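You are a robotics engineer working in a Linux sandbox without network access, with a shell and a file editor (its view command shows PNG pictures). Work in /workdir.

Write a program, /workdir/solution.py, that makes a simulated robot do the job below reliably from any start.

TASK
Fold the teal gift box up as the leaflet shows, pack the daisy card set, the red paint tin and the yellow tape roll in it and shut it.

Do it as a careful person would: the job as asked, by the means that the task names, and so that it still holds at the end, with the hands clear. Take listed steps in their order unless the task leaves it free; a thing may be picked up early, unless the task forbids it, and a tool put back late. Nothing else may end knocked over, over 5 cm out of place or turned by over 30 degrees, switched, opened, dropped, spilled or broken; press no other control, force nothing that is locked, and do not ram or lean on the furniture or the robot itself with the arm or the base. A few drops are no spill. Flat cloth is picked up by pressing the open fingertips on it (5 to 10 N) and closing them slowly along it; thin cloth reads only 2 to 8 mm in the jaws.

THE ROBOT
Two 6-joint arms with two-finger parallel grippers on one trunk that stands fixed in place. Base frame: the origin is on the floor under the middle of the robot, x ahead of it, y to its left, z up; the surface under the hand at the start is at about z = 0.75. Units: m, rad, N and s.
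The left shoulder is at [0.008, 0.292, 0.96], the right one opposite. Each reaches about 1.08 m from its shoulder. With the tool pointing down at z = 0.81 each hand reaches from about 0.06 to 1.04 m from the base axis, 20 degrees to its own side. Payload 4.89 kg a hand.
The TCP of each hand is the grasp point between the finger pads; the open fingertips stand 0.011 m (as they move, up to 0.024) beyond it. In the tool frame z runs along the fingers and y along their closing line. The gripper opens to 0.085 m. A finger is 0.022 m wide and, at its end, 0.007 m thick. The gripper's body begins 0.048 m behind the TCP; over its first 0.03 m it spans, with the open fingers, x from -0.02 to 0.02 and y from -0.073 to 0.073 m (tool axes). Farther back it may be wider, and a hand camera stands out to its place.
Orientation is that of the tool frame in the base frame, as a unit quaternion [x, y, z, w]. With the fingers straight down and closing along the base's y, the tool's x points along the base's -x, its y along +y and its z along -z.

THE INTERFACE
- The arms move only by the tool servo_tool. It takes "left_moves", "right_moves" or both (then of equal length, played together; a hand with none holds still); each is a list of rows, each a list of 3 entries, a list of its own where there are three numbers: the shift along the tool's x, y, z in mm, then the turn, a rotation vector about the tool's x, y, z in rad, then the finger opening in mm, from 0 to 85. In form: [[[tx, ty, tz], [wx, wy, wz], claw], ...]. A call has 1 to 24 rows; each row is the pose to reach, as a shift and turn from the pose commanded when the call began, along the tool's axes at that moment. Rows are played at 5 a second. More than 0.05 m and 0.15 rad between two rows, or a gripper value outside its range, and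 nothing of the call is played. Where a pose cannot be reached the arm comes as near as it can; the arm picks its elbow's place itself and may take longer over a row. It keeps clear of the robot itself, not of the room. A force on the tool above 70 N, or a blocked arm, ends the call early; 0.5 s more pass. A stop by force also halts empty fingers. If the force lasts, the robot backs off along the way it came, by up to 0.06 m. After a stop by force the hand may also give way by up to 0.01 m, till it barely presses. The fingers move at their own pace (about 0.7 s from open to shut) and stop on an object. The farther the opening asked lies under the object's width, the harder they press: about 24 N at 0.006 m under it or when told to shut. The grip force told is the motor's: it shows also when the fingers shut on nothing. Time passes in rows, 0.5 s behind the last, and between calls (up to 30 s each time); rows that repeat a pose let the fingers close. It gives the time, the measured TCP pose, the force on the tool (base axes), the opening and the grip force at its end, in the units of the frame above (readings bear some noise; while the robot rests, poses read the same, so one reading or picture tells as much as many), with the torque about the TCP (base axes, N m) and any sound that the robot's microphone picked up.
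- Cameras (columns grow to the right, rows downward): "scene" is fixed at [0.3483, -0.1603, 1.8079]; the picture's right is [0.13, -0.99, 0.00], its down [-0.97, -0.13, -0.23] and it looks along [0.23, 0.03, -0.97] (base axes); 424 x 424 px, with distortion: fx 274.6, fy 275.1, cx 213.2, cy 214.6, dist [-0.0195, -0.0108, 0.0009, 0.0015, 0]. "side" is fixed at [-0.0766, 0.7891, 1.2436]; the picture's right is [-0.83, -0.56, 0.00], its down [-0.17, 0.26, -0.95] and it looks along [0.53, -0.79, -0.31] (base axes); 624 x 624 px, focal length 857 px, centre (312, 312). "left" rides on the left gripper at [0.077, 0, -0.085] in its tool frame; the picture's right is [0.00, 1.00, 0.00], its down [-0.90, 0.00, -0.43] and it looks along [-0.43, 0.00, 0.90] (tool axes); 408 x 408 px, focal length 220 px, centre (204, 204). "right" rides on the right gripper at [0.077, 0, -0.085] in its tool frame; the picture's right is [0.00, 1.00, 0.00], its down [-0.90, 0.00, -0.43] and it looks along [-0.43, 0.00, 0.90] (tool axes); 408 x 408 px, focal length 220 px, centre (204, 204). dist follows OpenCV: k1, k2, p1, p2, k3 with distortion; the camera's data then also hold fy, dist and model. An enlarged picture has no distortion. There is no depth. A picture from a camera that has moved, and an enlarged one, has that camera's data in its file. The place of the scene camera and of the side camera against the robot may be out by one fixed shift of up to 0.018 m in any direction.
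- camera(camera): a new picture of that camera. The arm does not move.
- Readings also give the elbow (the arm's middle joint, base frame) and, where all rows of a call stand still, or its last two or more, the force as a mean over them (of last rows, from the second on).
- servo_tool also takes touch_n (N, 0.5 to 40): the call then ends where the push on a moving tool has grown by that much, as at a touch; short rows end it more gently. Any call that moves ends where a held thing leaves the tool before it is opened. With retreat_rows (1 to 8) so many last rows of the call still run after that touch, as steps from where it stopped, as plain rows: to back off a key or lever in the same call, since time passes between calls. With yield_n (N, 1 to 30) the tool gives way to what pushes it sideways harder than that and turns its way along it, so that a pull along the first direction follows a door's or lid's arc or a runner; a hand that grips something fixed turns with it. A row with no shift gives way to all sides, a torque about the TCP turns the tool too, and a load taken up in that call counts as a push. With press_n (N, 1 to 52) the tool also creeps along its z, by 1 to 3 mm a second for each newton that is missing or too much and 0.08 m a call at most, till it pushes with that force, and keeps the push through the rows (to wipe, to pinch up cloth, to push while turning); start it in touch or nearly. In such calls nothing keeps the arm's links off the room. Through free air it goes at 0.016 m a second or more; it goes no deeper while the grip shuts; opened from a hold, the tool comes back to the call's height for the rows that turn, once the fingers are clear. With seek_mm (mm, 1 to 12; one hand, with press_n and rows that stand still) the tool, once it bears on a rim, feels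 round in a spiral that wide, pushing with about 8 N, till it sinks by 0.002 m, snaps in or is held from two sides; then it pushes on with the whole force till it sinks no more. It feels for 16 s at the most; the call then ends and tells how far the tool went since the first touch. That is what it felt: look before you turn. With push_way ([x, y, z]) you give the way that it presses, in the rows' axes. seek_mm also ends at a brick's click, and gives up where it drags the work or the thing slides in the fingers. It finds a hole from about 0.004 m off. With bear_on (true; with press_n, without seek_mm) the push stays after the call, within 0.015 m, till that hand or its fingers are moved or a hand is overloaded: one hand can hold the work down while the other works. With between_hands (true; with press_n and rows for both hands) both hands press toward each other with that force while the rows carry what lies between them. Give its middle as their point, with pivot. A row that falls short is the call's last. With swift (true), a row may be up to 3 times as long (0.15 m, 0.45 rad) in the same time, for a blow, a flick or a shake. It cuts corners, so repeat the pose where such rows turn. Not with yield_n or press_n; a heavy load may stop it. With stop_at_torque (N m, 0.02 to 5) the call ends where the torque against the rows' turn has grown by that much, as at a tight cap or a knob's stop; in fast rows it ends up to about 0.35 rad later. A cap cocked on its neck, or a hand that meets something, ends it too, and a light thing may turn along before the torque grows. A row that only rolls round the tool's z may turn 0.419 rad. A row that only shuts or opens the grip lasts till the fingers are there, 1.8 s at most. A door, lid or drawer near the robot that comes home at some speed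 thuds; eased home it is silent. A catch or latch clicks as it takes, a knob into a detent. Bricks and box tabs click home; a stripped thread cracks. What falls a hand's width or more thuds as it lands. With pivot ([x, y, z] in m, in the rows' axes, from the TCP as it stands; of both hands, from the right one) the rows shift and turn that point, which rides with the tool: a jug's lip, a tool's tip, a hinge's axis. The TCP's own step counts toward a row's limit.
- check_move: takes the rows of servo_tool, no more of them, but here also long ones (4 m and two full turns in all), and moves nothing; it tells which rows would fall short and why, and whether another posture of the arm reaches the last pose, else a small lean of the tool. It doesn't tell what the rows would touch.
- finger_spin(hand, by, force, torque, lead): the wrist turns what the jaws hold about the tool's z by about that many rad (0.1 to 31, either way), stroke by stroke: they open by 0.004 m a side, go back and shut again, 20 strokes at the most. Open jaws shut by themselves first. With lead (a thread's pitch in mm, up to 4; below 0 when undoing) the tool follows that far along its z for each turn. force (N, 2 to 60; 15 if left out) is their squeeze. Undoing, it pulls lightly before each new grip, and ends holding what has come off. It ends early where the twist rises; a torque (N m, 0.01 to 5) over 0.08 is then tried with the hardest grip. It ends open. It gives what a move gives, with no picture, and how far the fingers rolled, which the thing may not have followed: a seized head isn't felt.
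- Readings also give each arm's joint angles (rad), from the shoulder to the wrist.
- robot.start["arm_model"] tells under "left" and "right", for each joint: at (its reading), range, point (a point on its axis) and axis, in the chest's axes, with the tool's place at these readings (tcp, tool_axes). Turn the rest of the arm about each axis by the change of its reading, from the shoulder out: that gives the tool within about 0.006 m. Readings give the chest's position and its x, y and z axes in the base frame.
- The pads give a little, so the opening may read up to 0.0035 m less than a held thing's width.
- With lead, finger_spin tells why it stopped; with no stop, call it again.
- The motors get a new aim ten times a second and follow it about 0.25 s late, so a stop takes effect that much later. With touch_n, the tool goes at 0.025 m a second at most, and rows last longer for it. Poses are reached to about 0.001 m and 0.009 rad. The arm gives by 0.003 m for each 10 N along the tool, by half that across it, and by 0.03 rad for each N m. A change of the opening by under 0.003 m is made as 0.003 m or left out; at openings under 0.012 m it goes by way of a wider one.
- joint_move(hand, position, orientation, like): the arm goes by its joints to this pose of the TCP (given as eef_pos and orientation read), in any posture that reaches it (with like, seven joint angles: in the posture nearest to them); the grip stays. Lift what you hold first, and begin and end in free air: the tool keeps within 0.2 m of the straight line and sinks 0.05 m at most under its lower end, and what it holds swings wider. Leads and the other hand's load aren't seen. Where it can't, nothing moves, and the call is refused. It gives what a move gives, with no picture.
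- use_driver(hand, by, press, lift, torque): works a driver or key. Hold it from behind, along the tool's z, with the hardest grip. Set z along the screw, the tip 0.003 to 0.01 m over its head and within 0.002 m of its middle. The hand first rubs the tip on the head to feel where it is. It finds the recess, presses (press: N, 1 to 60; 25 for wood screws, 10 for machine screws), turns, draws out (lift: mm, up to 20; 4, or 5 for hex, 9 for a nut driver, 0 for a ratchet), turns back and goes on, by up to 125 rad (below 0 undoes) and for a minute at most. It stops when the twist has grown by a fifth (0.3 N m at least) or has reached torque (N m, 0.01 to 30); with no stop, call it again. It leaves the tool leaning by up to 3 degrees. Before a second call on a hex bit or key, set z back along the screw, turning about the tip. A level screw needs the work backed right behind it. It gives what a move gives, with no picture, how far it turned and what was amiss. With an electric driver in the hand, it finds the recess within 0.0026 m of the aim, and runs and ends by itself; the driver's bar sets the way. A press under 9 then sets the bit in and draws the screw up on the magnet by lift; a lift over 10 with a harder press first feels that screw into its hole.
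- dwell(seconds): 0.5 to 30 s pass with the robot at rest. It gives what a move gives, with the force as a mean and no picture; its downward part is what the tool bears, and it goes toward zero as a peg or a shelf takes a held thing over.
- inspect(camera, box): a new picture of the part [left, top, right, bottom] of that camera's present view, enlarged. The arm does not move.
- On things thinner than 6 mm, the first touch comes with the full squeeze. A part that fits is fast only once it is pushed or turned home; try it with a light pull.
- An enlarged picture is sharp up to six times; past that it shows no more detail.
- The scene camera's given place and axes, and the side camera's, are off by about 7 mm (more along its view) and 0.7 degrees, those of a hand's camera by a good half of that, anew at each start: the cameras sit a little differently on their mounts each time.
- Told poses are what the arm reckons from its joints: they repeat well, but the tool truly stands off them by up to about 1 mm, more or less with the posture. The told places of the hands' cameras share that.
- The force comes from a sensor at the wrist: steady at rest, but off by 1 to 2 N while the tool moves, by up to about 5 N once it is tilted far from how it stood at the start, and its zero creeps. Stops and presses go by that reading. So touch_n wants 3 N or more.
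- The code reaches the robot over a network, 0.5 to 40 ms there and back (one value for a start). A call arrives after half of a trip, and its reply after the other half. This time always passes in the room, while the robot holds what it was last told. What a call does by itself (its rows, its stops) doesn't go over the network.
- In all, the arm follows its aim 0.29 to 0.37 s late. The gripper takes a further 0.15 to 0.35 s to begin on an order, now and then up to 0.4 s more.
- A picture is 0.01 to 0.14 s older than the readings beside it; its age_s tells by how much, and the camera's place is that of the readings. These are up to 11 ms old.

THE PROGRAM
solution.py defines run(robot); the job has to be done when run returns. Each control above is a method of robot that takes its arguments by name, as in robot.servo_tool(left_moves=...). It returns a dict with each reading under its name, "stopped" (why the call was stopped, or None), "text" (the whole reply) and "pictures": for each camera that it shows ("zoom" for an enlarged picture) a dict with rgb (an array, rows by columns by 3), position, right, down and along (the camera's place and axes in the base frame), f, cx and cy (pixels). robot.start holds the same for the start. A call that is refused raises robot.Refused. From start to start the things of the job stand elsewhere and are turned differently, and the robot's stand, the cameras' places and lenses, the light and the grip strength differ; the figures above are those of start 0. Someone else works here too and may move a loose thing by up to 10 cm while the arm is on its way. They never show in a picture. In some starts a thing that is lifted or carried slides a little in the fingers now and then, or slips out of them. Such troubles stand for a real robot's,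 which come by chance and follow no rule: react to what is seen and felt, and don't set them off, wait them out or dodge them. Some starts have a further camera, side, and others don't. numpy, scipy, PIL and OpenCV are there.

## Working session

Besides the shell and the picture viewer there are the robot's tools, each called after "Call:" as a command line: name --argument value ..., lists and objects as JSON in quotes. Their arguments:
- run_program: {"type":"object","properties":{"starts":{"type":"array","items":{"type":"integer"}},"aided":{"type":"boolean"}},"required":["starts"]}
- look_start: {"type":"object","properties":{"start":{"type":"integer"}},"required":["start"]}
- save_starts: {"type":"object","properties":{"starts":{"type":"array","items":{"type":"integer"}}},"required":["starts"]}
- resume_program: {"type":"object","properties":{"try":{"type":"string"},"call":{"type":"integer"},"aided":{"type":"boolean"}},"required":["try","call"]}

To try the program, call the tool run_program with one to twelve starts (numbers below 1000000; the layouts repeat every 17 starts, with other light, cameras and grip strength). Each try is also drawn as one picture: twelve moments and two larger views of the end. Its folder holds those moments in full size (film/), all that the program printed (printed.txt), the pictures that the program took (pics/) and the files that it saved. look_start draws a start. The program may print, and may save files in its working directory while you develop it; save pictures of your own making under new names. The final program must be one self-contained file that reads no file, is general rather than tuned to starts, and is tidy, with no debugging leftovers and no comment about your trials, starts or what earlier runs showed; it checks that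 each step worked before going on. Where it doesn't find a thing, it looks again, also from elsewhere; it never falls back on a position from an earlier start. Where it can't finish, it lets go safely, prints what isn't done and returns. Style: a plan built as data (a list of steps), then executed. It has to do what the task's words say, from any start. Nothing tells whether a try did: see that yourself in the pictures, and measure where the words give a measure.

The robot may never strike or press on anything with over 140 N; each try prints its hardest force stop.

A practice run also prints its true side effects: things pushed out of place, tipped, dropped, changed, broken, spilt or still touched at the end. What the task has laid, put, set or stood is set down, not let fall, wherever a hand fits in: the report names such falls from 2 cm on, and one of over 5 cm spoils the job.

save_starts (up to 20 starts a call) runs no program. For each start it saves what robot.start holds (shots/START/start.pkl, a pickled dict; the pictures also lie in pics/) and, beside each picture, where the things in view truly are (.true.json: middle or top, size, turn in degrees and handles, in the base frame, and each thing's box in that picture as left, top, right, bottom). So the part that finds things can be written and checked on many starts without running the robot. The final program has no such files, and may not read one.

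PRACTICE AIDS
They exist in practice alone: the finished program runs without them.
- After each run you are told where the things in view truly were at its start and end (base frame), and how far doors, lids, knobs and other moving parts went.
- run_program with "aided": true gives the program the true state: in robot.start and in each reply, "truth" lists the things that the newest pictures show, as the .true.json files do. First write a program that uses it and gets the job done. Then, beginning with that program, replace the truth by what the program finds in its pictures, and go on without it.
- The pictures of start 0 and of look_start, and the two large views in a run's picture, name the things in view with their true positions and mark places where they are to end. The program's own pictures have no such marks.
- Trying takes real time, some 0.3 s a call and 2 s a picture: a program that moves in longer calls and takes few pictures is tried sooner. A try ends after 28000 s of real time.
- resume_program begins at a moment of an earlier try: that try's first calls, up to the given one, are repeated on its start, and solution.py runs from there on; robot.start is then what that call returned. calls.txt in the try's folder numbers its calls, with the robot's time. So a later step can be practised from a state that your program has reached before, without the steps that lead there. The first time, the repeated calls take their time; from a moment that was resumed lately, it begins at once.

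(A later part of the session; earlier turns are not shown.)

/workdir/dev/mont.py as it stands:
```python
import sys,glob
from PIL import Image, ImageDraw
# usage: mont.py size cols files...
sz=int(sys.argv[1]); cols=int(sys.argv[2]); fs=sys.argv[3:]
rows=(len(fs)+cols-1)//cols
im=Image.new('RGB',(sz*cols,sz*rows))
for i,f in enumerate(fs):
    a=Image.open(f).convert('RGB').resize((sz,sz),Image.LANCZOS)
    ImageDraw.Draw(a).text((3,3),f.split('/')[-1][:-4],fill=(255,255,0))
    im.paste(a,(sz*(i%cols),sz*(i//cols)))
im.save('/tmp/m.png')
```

```bash
cd /workdir && ls dev && ls runs | tail -20 && cat dev/core.py
```

```text
core.py
dbg.py
dry.py
e1.py
e10.py
e11.py
e12.py
e13.py
e14.py
e15.py
e16.py
e17.py
e18.py
e19.py
e2.py
e20.py
e21.py
e22.py
e23.py
e24.py
e3.py
e4.py
e5.py
e6.py
e7.py
e8.py
e9.py
est.pkl
fold.py
geo.py
lib.py
lid.py
mk.sh
mont.py
rect.py
024_start9
025_start9
026_start9
027_start9
028_start9
029_start9
030_start9
031_start9
032_start9
033_start9
034_start0
034_start13
034_start15
034_start4
035_start9
036_start9
037_start9
038_start9
039_start9
040_start9
import re
import numpy as np
import cv2
from collections import namedtuple
from scipy.spatial.transform import Rotation

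HANDS = ('left', 'right')
UP = np.array([0., 0., 1.])
DOWN = np.diag([-1., 1., -1.])
CARD = 3.0
PAD = 4.5
STIFFNESS = 1.85
Pose = namedtuple('Pose', 'p R grip')


class Trouble(Exception):
    pass


def vec(*v):
    return np.array(v, float)


def sin(deg):
    return np.sin(np.radians(deg))


def cos(deg):
    return np.cos(np.radians(deg))


def about(axis, deg):
    return Rotation.from_rotvec(np.asarray(axis, float) * np.radians(deg)).as_matrix()


def heading(deg):
    return vec(cos(deg), sin(deg), 0)


def wrap(deg, period=360.):
    return (deg + period / 2) % period - period / 2


def reach(grip):
    """How far the fingertips stand beyond the TCP at this opening."""
    return np.sqrt(57.15 ** 2 - (grip / 2 - 6.2) ** 2) - 32.9


def attitude(camera, lean=0., toward=0.):
    """Fingers down, the camera at one heading, the wrist leaning toward another."""
    return about(heading(toward + 90), lean) @ about(UP, camera - 180) @ DOWN


def tip_pose(point, R, grip=0., across=0.):
    """The pose that puts the fingertips' line, `across` mm along the closing line, at a point."""
    return Pose(point - R @ vec(0, across, reach(grip)), R, grip)


class Arms:
    def __init__(self, robot):
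        self.robot = robot
        self.now = robot.start
        self.aim = {h: self.pose(h) for h in HANDS}
        self.bearing = set()

    def pose(self, hand):
        return Pose(np.array(self.now[hand + '_eef_pos']) * 1000,
                    Rotation.from_quat(self.now[hand + '_orientation']).as_matrix(),
                    float(np.clip(self.now[hand + '_gripper_width'] * 1000, 0, 85)))

    def tip(self, hand, across=0.):
        p, R, grip = self.pose(hand)
        return p + R @ vec(0, across, reach(grip))

    def force(self, hand):
        return np.array(self.now[hand + '_ft_force'], float)

    def play(self, paths, carrying=False, **options):
        first = 0
        while first < max(map(len, paths.values())):
            rows = {}
            for hand, path in paths.items():
                p0, R0, _ = self.aim[hand]
                rows[hand + '_moves'] = [[(R0.T @ (p - p0)).tolist(), Rotation.from_matrix(R0.T @ R).as_rotvec().tolist(), float(grip)]
                                         for p, R, grip in path[first:first + 24]]
            self.now = self.robot.servo_tool(**rows, **options)
            stopped = self.now['stopped']
            row = re.search(r'row (\d+)', stopped or '')
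            played = int(row.group(1)) if row else 24
            for hand, path in paths.items():
                last = path[first:first + played][-1]
                exact = not (stopped or 'press_n' in options or 'out of reach' in self.now['text'])
                self.aim[hand] = last if exact else self.pose(hand)._replace(grip=last.grip)
            if stopped and (carrying or 'left the tool' not in stopped):
                return stopped
            first += max(1, played - 1) if stopped else played
        return None

    def move(self, ways, step=30., turn=7., hold=0, **options):
        """Takes each hand through its poses in straight rows; returns why it stopped, if it did."""
        ways = {h: [w] if isinstance(w, Pose) else list(w) for h, w in ways.items()}
        at = {h: self.aim[h] for h in ways}
        paths = {h: [] for h in ways}
        for i in range(max(map(len, ways.values()))):
            to = {h: w[min(i, len(w) - 1)] for h, w in ways.items()}
            spin = {h: Rotation.from_matrix(at[h].R.T @ to[h].R).as_rotvec() for h in ways}
            count = int(np.ceil(max(max(np.linalg.norm(to[h].p - at[h].p) / step,
                                        np.degrees(np.linalg.norm(spin[h])) / turn, 1) for h in ways) - 1e-6))
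            for h in ways:
                for f in np.arange(1, count + 1) / count:
                    paths[h].append(Pose(at[h].p + f * (to[h].p - at[h].p),
                                         at[h].R @ Rotation.from_rotvec(f * spin[h]).as_matrix(),
                                         at[h].grip + f * (to[h].grip - at[h].grip)))
            at = to
        return self.play({h: path + [path[-1]] * hold for h, path in paths.items()}, **options)

    def go(self, hand, way, **options):
        stopped = self.move({hand: way}, **options)
        if stopped:
            raise Trouble('the %s hand was stopped: %s' % (hand, stopped))

    def shifted(self, hand, shift):
        return self.aim[hand]._replace(p=self.aim[hand].p + shift)

    def grip(self, hand, opening):
        self.go(hand, self.aim[hand]._replace(grip=opening), hold=4)

    def feel(self, hand, shift, force=3.5, step=2.):
        """Moves by the shift until something is touched; tells whether it was."""
        return bool(self.move({hand: self.shifted(hand, shift)}, step=step, touch_n=force))

    def bear(self, hand, force):
        """Leaves the hand pressing straight down, with no drag to any side."""
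        self.bearing.add(hand)
        zero, shift = self.force(hand), vec(0, 0, 0)
        for _ in range(2):
            way = self.aim[hand].R.T @ -UP
            self.move({hand: self.shifted(hand, shift)}, hold=4, press_n=force, bear_on=True, push_way=way.tolist())
            shift = (self.force(hand) - zero) * vec(1, 1, 0) / STIFFNESS

    def settle(self, hand):
        """In free air the commanded pose is the measured one."""
        self.go(hand, self.aim[hand], hold=1)
        self.aim[hand] = self.pose(hand)._replace(grip=self.aim[hand].grip)

    def ease(self, hand):
        if hand in self.bearing:
            self.bearing.remove(hand)
            self.go(hand, self.shifted(hand, 40 * UP), step=10)
            self.settle(hand)

    def fly(self, goals, height):
        """Up to a height of the fingertips, across while the wrist turns the way its joints allow, and down."""
        ways = {}
        for hand, goal in goals.items():
            self.ease(hand)
            ends = []
            for p, R, grip in (self.aim[hand], goal):
                tilt = np.cross(-UP, R[:, 2])
                tilt *= np.arccos(np.clip(-R[2, 2], -1, 1)) / max(np.linalg.norm(tilt), 1e-9)
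                x = Rotation.from_rotvec(-tilt).apply(R[:, 0])
                shoulder = p - vec(60, 420 if hand == 'left' else -420, 0)
                middle = 180 + np.degrees(np.arctan2(shoulder[1], shoulder[0])) + (15 if hand == 'left' else -15)
                camera = middle + wrap(np.degrees(np.arctan2(x[1], x[0])) - middle)
                tip = p + R[:, 2] * reach(0)
                ends.append(np.r_[tip[:2], max(tip[2], height), tilt, camera])
            way = []
            for f in (0, 1 / 3, 2 / 3, 1):
                e = ends[0] + f * (ends[1] - ends[0])
                R = Rotation.from_rotvec(e[3:6]).as_matrix() @ attitude(e[6])
                way.append(Pose(e[:3] - R[:, 2] * reach(0), R, goal.grip if f else self.aim[hand].grip))
            ways[hand] = way + [goal]
        stopped = self.move(ways, step=40, turn=8)
        if stopped:
            raise Trouble('a hand was stopped on its way: %s' % stopped)
```

```bash
cd /workdir && cat dev/fold.py && cat dev/dbg.py
```

```text
HOME = vec(560, 50, 750)
MIDDLE = vec(0, 50, 0)
OWN_SIDE = {'left': 90., 'right': -90.}
REST = {'left': vec(520, 380, 950), 'right': vec(480, -230, 950)}
DRAG_POINTS = (((0, -130), (0, 245)), ((-112, 0), (112, 0)), ((-110, -88), (100, 180)), ((110, -88), (-100, 180)))


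def other(hand):
    return 'left' if hand == 'right' else 'right'


class Job:
    def __init__(self, robot):
        self.robot = robot
        self.arms = Arms(robot)
        self.centre, self.yaw = HOME, 0.
        self.anchor = {}

    def follow(self):
        """The box creeps together with the finger that holds it down."""
        for hand in self.arms.bearing & set(self.anchor):
            tip = self.arms.tip(hand)
            self.centre = self.centre + (tip - self.anchor[hand]) * vec(1, 1, 0)
            self.anchor[hand] = tip

    def at(self, x, y, z=0.):
        """A point of the box's frame (x to its right side, y to its lid) in the base frame."""
        return self.centre + about(UP, self.yaw) @ vec(x, y, z)

    def retire(self, *hands):
        self.arms.fly({h: tip_pose(REST[h], attitude(180)) for h in hands}, 850)

    def drag(self):
        A = self.arms
        p, R = self.at(*MIDDLE[:2], CARD), attitude(180)
        A.fly({'left': tip_pose(p + 8 * UP, R)}, 850)
        A.feel('left', -14 * UP)
        A.go('left', A.shifted('left', -5 * UP))
        A.go('left', A.shifted('left', HOME + MIDDLE + CARD * UP - p), step=12)
        A.go('left', A.shifted('left', 30 * UP))

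    def swivel(self):
        A = self.arms
        options = []
        for pair in DRAG_POINTS:
            for left, right in (pair, pair[::-1]):
                line = self.at(*left) - self.at(*right)
                off = wrap(np.degrees(np.arctan2(line[1], line[0])) - 90)
                if abs(off) < 55:
                    turn = np.clip(-wrap(self.yaw), -55 - off, 55 - off)
                    options.append((round(abs(turn)) - abs(off + turn / 2) / 100, turn, left, right))
        _, turn, *points = max(options)
        mid = self.at(*MIDDLE[:2])
        def pose(point, f, z):
            p = mid + f * (HOME + MIDDLE - mid) + about(UP, self.yaw + f * turn) @ (vec(*point, z) - MIDDLE)
            return tip_pose(p, attitude(180 + turn * (f - .5)))
        A.fly({h: pose(p, 0, 10) for h, p in zip(HANDS, points)}, 830)
        level = {}
        for h in HANDS:
            A.feel(h, -14 * UP)
            level[h] = A.tip(h)[2] - self.centre[2]
        A.move({h: [pose(p, f, level[h] - 5) for f in np.linspace(0, 1, 2 + int(abs(turn) / 4))] for h, p in zip(HANDS, points)}, step=14)
        A.move({h: A.shifted(h, 30 * UP) for h in HANDS})

    def hold(self, hand, x, y, force=40):
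        A = self.arms
        side = self.yaw + OWN_SIDE[hand]
        A.fly({hand: tip_pose(self.at(x, y, 16), attitude(side, 30, side))}, 850)
        if not A.feel(hand, -16 * UP):
            raise Trouble('the holding hand did not meet the card')
        A.bear(hand, force)
        self.anchor[hand] = A.tip(hand)

    def prise(self, hand, hinge, out, length, camera, angle=48, depth=6.):
        """Lifts a flat flap by friction on its cut edge, far enough that it stays off the table."""
        A = self.arms
        u, R = heading(self.yaw + out), attitude(self.yaw + camera)
        face = -PAD * np.sign(R[:, 1] @ u)
        def pose(r, a, z):
            return tip_pose(self.at(*hinge) + r * cos(a) * u + (z + r * sin(a)) * UP, R, 0, face)
        A.fly({hand: pose(length + 12, 0, 5)}, 830)
        zero = A.force(hand)
        for attempt in range(6):
            A.go(hand, [pose(length + 12, 0, 5), pose(length + 7, 0, -.7)], step=8)
            if not A.feel(hand, -15 * u, force=5):
                print('no edge')
                break
            edge = (A.tip(hand, face) - self.at(*hinge)) @ u - 1
            print('edge %.1f' % edge, A.force(hand) - zero)
            def lifted(a, z):
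                p = pose(length - depth - min(a / 20, 1), a, z)
                return p._replace(p=p.p + (edge - length) * u)
            A.go(hand, [lifted(0, -1.5)] * 3 + [lifted(a, 0) for a in np.linspace(8, angle, 6)], hold=1)
            held = np.linalg.norm(A.force(hand) - zero)
            print('held %.1f' % held)
            A.go(hand, pose(length + 14, angle - 20, 4), step=12)
            self.follow()
            if held > 3.5:
                break

    def scoop_pose(self, hinge, out, camera, r, a, lean=None, grip=40.):
        u = heading(self.yaw + out)
        R = attitude(self.yaw + camera, np.clip((180 - a) / 2, 8, 40) if lean is None else lean, self.yaw + out)
        p = self.at(*hinge, CARD / 2) + (r * cos(a) + CARD / 2 * sin(a)) * u + (r * sin(a) - CARD / 2 * cos(a)) * UP
        p[2] = max(p[2], self.centre[2] + 4.5 * (a < 90))
        return tip_pose(p, R, grip, grip / 2 * np.sign(R[:, 1] @ u))

    def fold(self, hand, hinge, out, length, camera, angle):
        A = self.arms
        self.prise(hand, hinge, out, length, camera)
        pose = lambda r, a: self.scoop_pose(hinge, out, camera, r, a)
        r = length - 6
        A.go(hand, [pose(length + 14, 25), pose(length + 8, 0)])
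        way = [pose(r, 0)] + [pose(r + max(0, a - 130) / 15, a) for a in np.linspace(15, angle, 18)]
        A.go(hand, way + [way[-1]._replace(p=way[-1].p - 7 * UP)], step=8, hold=2)
        print('folded', A.force(hand))
        A.go(hand, [pose(r, a) for a in np.linspace(angle - 15, 75, 6)] + [pose(length + 15, 60)], step=12)
        self.follow()

    def ear(self, hand, side, end, angle=153, first=-55):
        A = self.arms
        t, inward = end * heading(self.yaw + 90), -side * heading(self.yaw)
        R = attitude(self.yaw + 90 * end)
        root = self.at(91.4 * side, 65.7 * end, 15)
        def pose(a, gap=0., grip=None):
            off = max(11 * abs(sin(a)) + max(4.5 * cos(a), 0), 7 * abs(sin(a)) + 11.5 * cos(a)) + CARD / 2 + gap
            along, deep = 27 * cos(a) + off * sin(a), 27 * sin(a) - off * cos(a)
            grip = grip or deep + 1
            return tip_pose(root + along * t + (deep - grip / 2) * inward, R, grip)
        start = pose(first, 5, 45)
        A.fly({hand: start._replace(p=start.p + 45 * UP)}, 830)
        A.go(hand, start, step=15)
        A.go(hand, [pose(a, 0, 45) for a in np.linspace(first, 115, 13)] + [pose(115)] * 2 + [pose(a) for a in np.linspace(125, angle, 5)], step=10, hold=3)
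        print('ear', A.force(hand), A.pose(hand).grip)
        back = pose(70, 4, 45)
        A.go(hand, [pose(angle, 0, 45)] + [pose(a, 0, 45) for a in (135, 110, 85)] + [back, back._replace(p=back.p + 45 * UP)], step=20)

    def front_pose(self, y, z, lean, grip, across=0.):
        """A pose by its fingertips' place, inward from the front wall's crease and up from the table."""
        return tip_pose(self.at(0, -69.1 + y, z), attitude(self.yaw + 180, lean, self.yaw - 90), grip, across)

    def square(self, hand, side, y):
        A = self.arms
        R = attitude(self.yaw + 180)
        pose = lambda x, z: tip_pose(self.at(side * x, y, z), R)
        A.fly({hand: pose(122, 28)}, 830)
        A.go(hand, pose(102, 28), step=8, hold=1)
        print('square', A.force(hand))
        A.go(hand, pose(122, 28), step=12)

    def raise_front(self, hand, look, r=45.):
        A = self.arms
        self.prise(hand, (0, -69.1), -90, 80.9, 180, angle=42, depth=4.5)
        look('prised')
        outer = lambda y, z, lean, grip=50: self.front_pose(y, z, lean, grip, -grip / 2)
        def pinched(wall, inner, grip=0):
            return self.front_pose(-r * cos(wall) - 4 * cos(inner), 1.5 + r * sin(wall) + 4 * sin(inner), 90 - inner, grip)
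        A.go(hand, [outer(-95, 30, 45), outer(-88, 5, 45), outer(-55, 6, 45)], step=15)
        A.go(hand, [outer(-50 * cos(a), 1.5 + 50 * sin(a), min(45, 90 - a)) for a in np.linspace(10, 80, 8)], step=10, hold=1)
        look('wall up %s' % A.force(hand))
        A.go(hand, [pinched(80, 80, 14), pinched(80, 80)], step=5, hold=5)
        look('pinch %s %.1f' % (A.force(hand), A.pose(hand).grip))
        A.go(hand, [pinched(a, 110 - a * 3 / 8) for a in np.linspace(80, 0, 11)], step=8, hold=2)
        look('creased %s %.1f' % (A.force(hand), A.pose(hand).grip))
        A.go(hand, [pinched(a, 105 + a / 5) for a in np.linspace(0, 48, 5)] + [pinched(40, 90)], step=10)
        A.go(hand, pinched(40, 90, 36), hold=3)
        A.go(hand, A.shifted(hand, 50 * UP), step=15)
        look('released')

    def roll_front(self, hand, look, r=29.):
        A = self.arms
        def inner(wall, top, down, lean, grip=None):
            a, b = wall + top, wall + top + down
            y = -38 * cos(wall) - 6.9 * cos(a) - r * cos(b) - 1.5 * sin(b)
            z = 1.5 + 38 * sin(wall) + 6.9 * sin(a) + r * sin(b) - 1.5 * cos(b)
            grip = (y + 1.5) / cos(lean) if grip is None else grip
            return self.front_pose(y, z, lean, grip, grip / 2)
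        A.go(hand, [self.front_pose(-75, 90, 20, 45, 22.5), self.front_pose(-68, 48, 32, 45, 22.5)], step=20)
        A.go(hand, [inner(*a, 32, 45) for a in ((30, 8, 50), (45, 10, 53), (60, 12, 57), (75, 15, 62), (86, 20, 66))], step=8, hold=1)
        look('stood %s' % A.force(hand))
        for top, down, lean in ((40, 70, 24), (55, 80, 17), (62, 92, 12), (62, 104, 6)):
            A.go(hand, inner(90, top, down, lean), step=3, hold=1)
            look('down %d %s %.1f' % (top + down, A.force(hand), A.pose(hand).grip))
        A.go(hand, inner(90, 62, 118, 0), step=2, hold=1)
        A.grip(hand, 0)
        look('pinched %s %.1f' % (A.force(hand), A.pose(hand).grip))
        A.go(hand, A.shifted(hand, -6 * UP), step=2, hold=1)
        look('sunk %s %.1f' % (A.force(hand), A.pose(hand).grip))

np.set_printoptions(precision=1, suppress=True, linewidth=160)
import pickle
class Spy:
    """counts calls, logs rows, prints sounds"""
    def __init__(s, robot):
        s.r = robot; s.start = robot.start; s.Refused = robot.Refused; s.n = 0; s.truth = robot.start.get('truth', []); s.cams = {}; s.keep = None
        s.log = open('log.txt', 'w')
    def __getattr__(s, name):
        f = getattr(s.r, name)
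        def call(**kw):
            r = f(**kw); s.n += 1
            if r.get('pictures') and 'truth' in r: s.truth = r['truth']
            if name == 'camera': s.cams[kw['camera']] = r['pictures'][kw['camera']]
            extra = [l for l in r['text'].split('\n') if not l.startswith(('t:', 'left_', 'right_', 'chest', 'left joints', 'right joints')) and 'as much as was asked' not in l and 'times; it has' not in l and l.strip()]
            if extra and name == 'servo_tool': print(f'   [{s.n}] TEXT', ' / '.join(extra)[:200])
            if 'left_eef_pos' in r:
                s.log.write(f"{s.n} {name} t={r['t']} " + ' | '.join(f"{np.array(r[h+'_eef_pos'])*1000} F{np.array(r[h+'_ft_force'])} w{r[h+'_gripper_width']*1000:.1f} q{list(r[h+'_joint angles'])}" for h in HANDS) + '\n'); s.log.flush()
            return r
        return call
    def snap(s, centre, radius=150, cam='side', tag=''):
        if cam not in s.cams: s.camera(camera=cam)
        p = s.cams[cam]
        d = np.array(centre) / 1000 - p['position']; z = d @ p['along']
        u, v = p['cx'] + p['f'] * (d @ p['right']) / z, p['cy'] + p['f'] * (d @ p['down']) / z
        N = p['rgb'].shape[0]; k = min(p['f'] * radius / 1000 / z, N / 2)
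        u, v = np.clip([u, v], k, N - k)
        s.inspect(camera=cam, box=[int(u - k), int(v - k), int(u + k), int(v + k)])
        o = []
        for t in s.truth:
            k = ''.join(w[0] for w in t['name'].split()[3:]).upper()
            if 'now' in t and abs(t['now']) > 0.6 and (not s.keep or k in s.keep): o.append(k + f"={t['now']:.0f}")
            if t['name'] == 'teal gift box': o.append(f"box{t['centre']} {t['yaw']} t{t['tilt']}")
        print(f'[{s.n}] {tag}:', ' '.join(sorted(o)))
    def thing(s, name):
        return next(t for t in s.truth if t['name'] == name)
    def box_pose(s):
        M = {'back wall': (0, 69.1), 'front wall': (0, -69.1), 'left side': (-91.4, 0), 'right side': (91.4, 0)}
        A, B = [(0, 0)], [s.thing('teal gift box')['centre'][:2]]
        for t in s.truth:
            n = t['name'].replace('teal gift box ', '')
            if n in M: A.append(M[n]); B.append(t['pivot'][:2])
        A, B = np.array(A, float), np.array(B) * 1000
        a0, b0 = A.mean(0), B.mean(0); H = (A - a0).T @ (B - b0)
        a = np.degrees(np.arctan2(H[0, 1] - H[1, 0], H[0, 0] + H[1, 1])) if len(A) > 2 else s.thing('teal gift box')['yaw']
        c = b0 - about(UP, a)[:2, :2] @ a0
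        return vec(c[0], c[1], 750), a
```

```bash
cd /workdir && cat dev/lid.py && cat dev/e21.py dev/e23.py dev/e24.py
```

```text
    def on_lid(self, slope, point, R, grip, resting=False):
        """A pose given in the frame of the raised lid: x across, y away from the back wall's crease, z to its inside."""
        L, place = (about(UP, self.yaw) @ about((1, 0, 0), a) for a in (slope, 43 if resting else slope))
        return tip_pose(self.at(0, 69.1, 1.5) + place @ point, L @ R, grip)

    def raise_back(self, look):
        A = self.arms
        def pinch(tilt, grip):
            T = about(UP, self.yaw) @ about((1, 0, 0), tilt)
            return tip_pose(self.at(0, -70.6) + T @ vec(0, 5, 18), T @ attitude(180), grip)
        scoop = lambda r, a: self.scoop_pose((0, 69.1), 90, 180, r, a, min(45, 90 - a), 50)
        A.fly({'right': pinch(0, 36), 'left': scoop(225, 0)}, 850)
        A.grip('right', 0)
        A.go('right', pinch(7, 0), turn=3, hold=1); look('tilted')
        A.go('left', scoop(178, 0), step=15)
        A.go('right', [pinch(1, 0), pinch(1, 36)], turn=3, hold=3)
        self.hold('right', 0, 10); look('held')
        A.go('left', [scoop(176 - a / 5, a) for a in np.linspace(5, 98, 14)], hold=1); look('up %s' % A.force('left'))
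        A.go('left', [scoop(160, a) for a in np.linspace(90, 40, 6)] + [scoop(230, 40)]); look('rest')

    def lid_flap(self, side):
        """Crease, its axis and the way out from it for a wing (side -1 or 1) or the flap (0), and how the hand comes at it."""
        if side:
            return vec(87 * side, 139, 0), vec(0, -side, 0), vec(side, 0, 0), about(UP, -20 * side) @ attitude(180, 90, 90)
        return vec(0, 167, 0), vec(1, 0, 0), vec(0, 1, 0), attitude(180, 90, 90)

    def bend(self, side, look):
        A = self.arms
        root, axis, out, R = self.lid_flap(side)
        r, angle, slopes = (20, 120, (62, 62)) if side else (5, 115, (60, 27))
        def pose(a, grip, away=0., resting=False):
            T = about(axis, a)
            return self.on_lid(np.interp(a, (35, angle), slopes), root + T @ out * (r + away), T @ R, grip, resting)
        A.fly({'left': pose(0, 76, 45, True)}, 930)
        A.go('left', [pose(0, 76, 3, True), pose(0, 24)], step=12)
        A.grip('left', 0); look('pinch %.1f' % A.pose('left').grip)
        A.go('left', [pose(a, 0) for a in np.linspace(0, angle, 16)], turn=8.4, hold=1); look('bent %s' % A.force('left'))
        A.go('left', [pose(a, 0) for a in np.linspace(angle, 62, 8)], turn=8.4)
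        A.go('left', pose(62, 26), hold=3)
        A.go('left', pose(62, 26, 45), step=15); look('rest')

    def squeeze(self, side, look, r=23.):
        A = self.arms
        root, axis, out, R = self.lid_flap(side)
        def pose(a, spare=0., away=0., resting=False):
            cant = min(60, (180 - a) / 2)
            T = about(axis, -cant)
            touch = about(axis, a) @ (r * out - CARD / 2 * UP)
            grip = (touch[2] + CARD / 2) / cos(cant)
            middle = touch + T @ (10 * abs(side) * out - (grip - spare * (not resting)) / 2 * UP) + away * out
            return self.on_lid(70 if side else 76, root + middle, T @ R, max(0, grip + spare), resting)
        A.fly({'left': pose(44, 48, 45, True)}, 930); print(A.force('left'))
        A.go('left', [pose(44, 48, 0, True), pose(44, 30), pose(44, 2)], step=12, hold=1); look('set')
        A.go('left', [pose(a) for a in np.linspace(55, 100, 5)], step=6, hold=1); look('100 %s' % A.force('left'))
        A.go('left', [pose(a) for a in np.linspace(110, 160, 6)] + [pose(172), pose(172)._replace(grip=0)], step=6, hold=3); look('shut %.1f' % A.pose('left').grip)
        A.go('left', [pose(a, 4) for a in (150, 125, 100)] + [pose(85, 40, 5, True), pose(85, 40, 45, True)], step=12); look('rest')

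    def lid_pose(self, wall, lid, along, press=0.):
        """Closed fingertips on the lid's outside, with the back wall and the lid at these slopes."""
        lean = np.clip((140 - lid) / 2, 0, 38)
        y = 69.1 + 39.1 * cos(wall) + along * cos(lid) + (CARD / 2 - press) * sin(lid)
        z = 1.5 + 39.1 * sin(wall) + along * sin(lid) - (CARD / 2 - press) * cos(lid)
        return tip_pose(self.at(0, y, z), attitude(self.yaw + 180, lean, self.yaw + 90), 0, -PAD)

    def shut(self, look):
        A = self.arms
        tuck = lambda y, z, lean=65: tip_pose(self.at(0, y, z), attitude(self.yaw + 180, lean, self.yaw - 90))
        A.fly({'right': tuck(-61, 52, 30), 'left': self.lid_pose(30, 30, 175)}, 930)
        A.feel('right', -16 * UP); A.bear('right', 20); self.anchor['right'] = A.tip('right')
        A.go('left', [self.lid_pose(30, 30, 116)] + [self.lid_pose(min(a - 4, 91), a, min(116, 226 - a)) for a in np.linspace(45, 138, 9)], step=20, hold=1); look('138 %s' % A.force('left'))
        self.follow(); A.ease('right')
        A.go('right', tuck(-95, 62), step=15)
        A.go('left', [self.lid_pose(91, a, 226 - a) for a in (146, 154, 162)] + [self.lid_pose(91, 167, 62, 6)], step=8, hold=2); look('landed %s' % A.force('left'))
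        A.go('right', [tuck(-73, 51), tuck(-53, 51)], step=4, hold=1); look('tuck %s %s' % (A.force('right'), A.force('left')))
        A.go('left', self.lid_pose(91, 174, 62, 3), step=3, hold=1); look('174 %s %s' % (A.force('left'), A.force('right')))
        A.go('right', tuck(-110, 70), step=15); look('away')
        for f in (8, 18, 30):
            A.move({'left': A.aim['left']}, hold=4, press_n=f, bear_on=True); look('press %s %s' % (A.force('left'), A.tip('left') - self.centre))
        A.go('left', A.shifted('left', 60 * UP), step=6, hold=8); look('free')

def run(robot):
    spy = Spy(robot); J = Job(spy); A = J.arms; A.bearing.add('left'); J.anchor['left'] = A.tip('left')
    A.aim['right'] = A.aim['right']._replace(grip=0)
    spy.camera(camera='scene'); J.centre, J.yaw = spy.box_pose(); print(J.centre, J.yaw, A.tip('right') - J.centre)
    look = lambda tag: spy.snap(J.at(0, -60, 50), 130, tag=tag)
    A.go('right', A.shifted('right', -6 * UP), step=2, hold=1)
    R = attitude(J.yaw + 90, 25, J.yaw + 25)
    A.fly({'left': tip_pose(J.at(68, -65, 60), R)}, 830); look('over %s' % A.force('left'))
    print(A.feel('left', -20 * UP), A.tip('left') - J.centre)
    for f in (20, 35, 50):
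        A.move({'left': A.aim['left']}, hold=5, press_n=f, bear_on=True, push_way=(R.T @ -UP).tolist())
        look('press %s %s %s %.1f' % (A.force('left'), A.tip('left') - J.centre, A.force('right'), A.pose('right').grip))
    A.grip('right', 30); look('let go %s' % (A.tip('left') - J.centre))
    A.bearing.add('left'); A.ease('left'); look('eased')
    A.go('right', A.shifted('right', 60 * UP)); look('up')

def run(robot):
    spy = Spy(robot); J = Job(spy); A = J.arms; A.bearing.add('right'); J.anchor['right'] = A.tip('right')
    spy.keep = ('BW', 'L', 'LF', 'LLW', 'RLW')
    spy.camera(camera='scene'); J.centre, J.yaw = spy.box_pose(); print(J.centre, J.yaw)
    def look(tag):
        spy.snap(J.at(0, 130, 100), 140, tag=tag)
    for side in (-1, 1, 0):
        J.follow(); J.bend(side, look); J.squeeze(side, look)
    J.retire('left'); look('end')

def run(robot):
    spy = Spy(robot); J = Job(spy); A = J.arms; A.bearing.add('right'); J.anchor['right'] = A.tip('right')
    spy.keep = ('BW', 'L', 'LF', 'LLW', 'RLW')
    spy.camera(camera='scene'); J.centre, J.yaw = spy.box_pose(); print(J.centre, J.yaw)
    look = lambda tag: spy.snap(J.at(0, 130, 100), 140, tag=tag)
    look = lambda tag: spy.snap(J.at(0, 0, 50), 140, tag=tag)
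    J.shut(look)
    J.retire('left', 'right'); look('end'); spy.dwell(seconds=10); look('later')
```

```bash
cd /workdir && cat runs/040_start9/printed.txt | cut -c1-250 | head -60; ls runs/040_start9 runs/040_start9/pics; cat runs/040_start9/calls.txt | tail -40 | cut -c1-160; ls start0/pics
```

```text
[559.2  44.2 750. ] -2.299148590055054
[10] 138 [0.  1.1 1.3]: BW=91 L=46 LF=91 LLW=95 RLW=93 box[0.556, 0.044, 0.752] -2.0 t0
[15] landed [-0.3  1.2  7.5]: BW=91 L=76 LF=91 LLW=95 RLW=93 box[0.556, 0.041, 0.751] -3.0 t0
[17] tuck [-0.9 -8.4 -4.1] [0.7 5.3 5.5]: BW=85 L=82 LF=121 LLW=95 RLW=93 box[0.556, 0.042, 0.751] -3.0 t0
[19] 174 [-0.9  7.1 14.1] [ 0.1 -8.9 -7.5]: BW=85 L=83 LF=121 LLW=95 RLW=93 box[0.556, 0.042, 0.751] -3.0 t0
[21] away: BW=87 L=87 LF=91 LLW=95 RLW=93 box[0.555, 0.042, 0.751] -2.0 t0
[23] press [ 0.3 -0.1  1.7] [ 0.7  9.7 41.9]: BW=87 L=92 LF=91 LLW=95 RLW=93 box[0.555, 0.042, 0.751] -3.0 t0
[25] press [-4.6 -0.3 17.2] [ 0.7  9.3 37.7]: BW=88 L=95 LF=91 LLW=95 RLW=93 box[0.556, 0.042, 0.751] -3.0 t0
[27] press [-7.4  1.1 28.8] [ 0.8  9.3 37.6]: BW=88 L=95 LF=91 LLW=95 RLW=93 box[0.556, 0.042, 0.751] -3.0 t0
[29] free: BW=70 L=67 LF=90 LLW=95 RLW=93 box[0.554, 0.015, 0.751] -3.0 t0
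[31] end: BW=53 L=56 LF=90 LLW=95 RLW=93 box[0.554, 0.012, 0.751] -3.0 t0
[33] later: BW=53 L=56 LF=90 LLW=95 RLW=93 box[0.554, 0.012, 0.751] -3.0 t0
runs/040_start9:
calls.txt
film
film.png
log.txt
pics
printed.txt
solution.py

runs/040_start9/pics:
297_zoom.json
297_zoom.png
298_scene.json
298_scene.png
306_side.json
306_side.png
307_zoom.json
307_zoom.png
313_zoom.json
313_zoom.png
315_zoom.json
315_zoom.png
317_zoom.json
317_zoom.png
319_zoom.json
319_zoom.png
321_zoom.json
321_zoom.png
323_zoom.json
323_zoom.png
325_zoom.json
325_zoom.png
327_zoom.json
327_zoom.png
329_zoom.json
329_zoom.png
332_zoom.json
332_zoom.png
238 423.0 s inspect
239 425.7 s servo_tool
240 425.7 s inspect
241 429.2 s servo_tool
242 429.2 s inspect
243 433.4 s servo_tool
244 433.4 s inspect
245 433.4 s camera
246 434.9 s servo_tool
247 435.9 s servo_tool
248 441.6 s servo_tool
249 443.4 s servo_tool
250 445.1 s servo_tool
251 446.7 s servo_tool
252 451.8 s servo_tool
253 451.8 s camera
254 451.8 s inspect
255 453.2 s servo_tool
256 454.3 s servo_tool
257 456.1 s servo_tool
258 458.7 s servo_tool
259 458.8 s inspect
260 462.0 s servo_tool
261 462.0 s inspect
262 463.3 s servo_tool
263 463.3 s inspect
264 464.9 s servo_tool
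265 464.9 s inspect
266 466.6 s servo_tool
267 466.6 s inspect
268 468.2 s servo_tool
269 468.2 s inspect
270 469.9 s servo_tool
271 469.9 s inspect
272 474.1 s servo_tool
273 474.1 s inspect
274 477.0 s servo_tool
275 477.0 s inspect
276 487.5 s dwell
277 487.5 s inspect
000_left.json
000_left.png
000_right.json
000_right.png
000_scene.json
000_scene.png
000_side.json
000_side.png
```

```bash
cd /workdir && python3 dev/mont.py 420 3 runs/040_start9/pics/{313,315,319,321,325,327}_zoom.png
```

```text
(no output)
```

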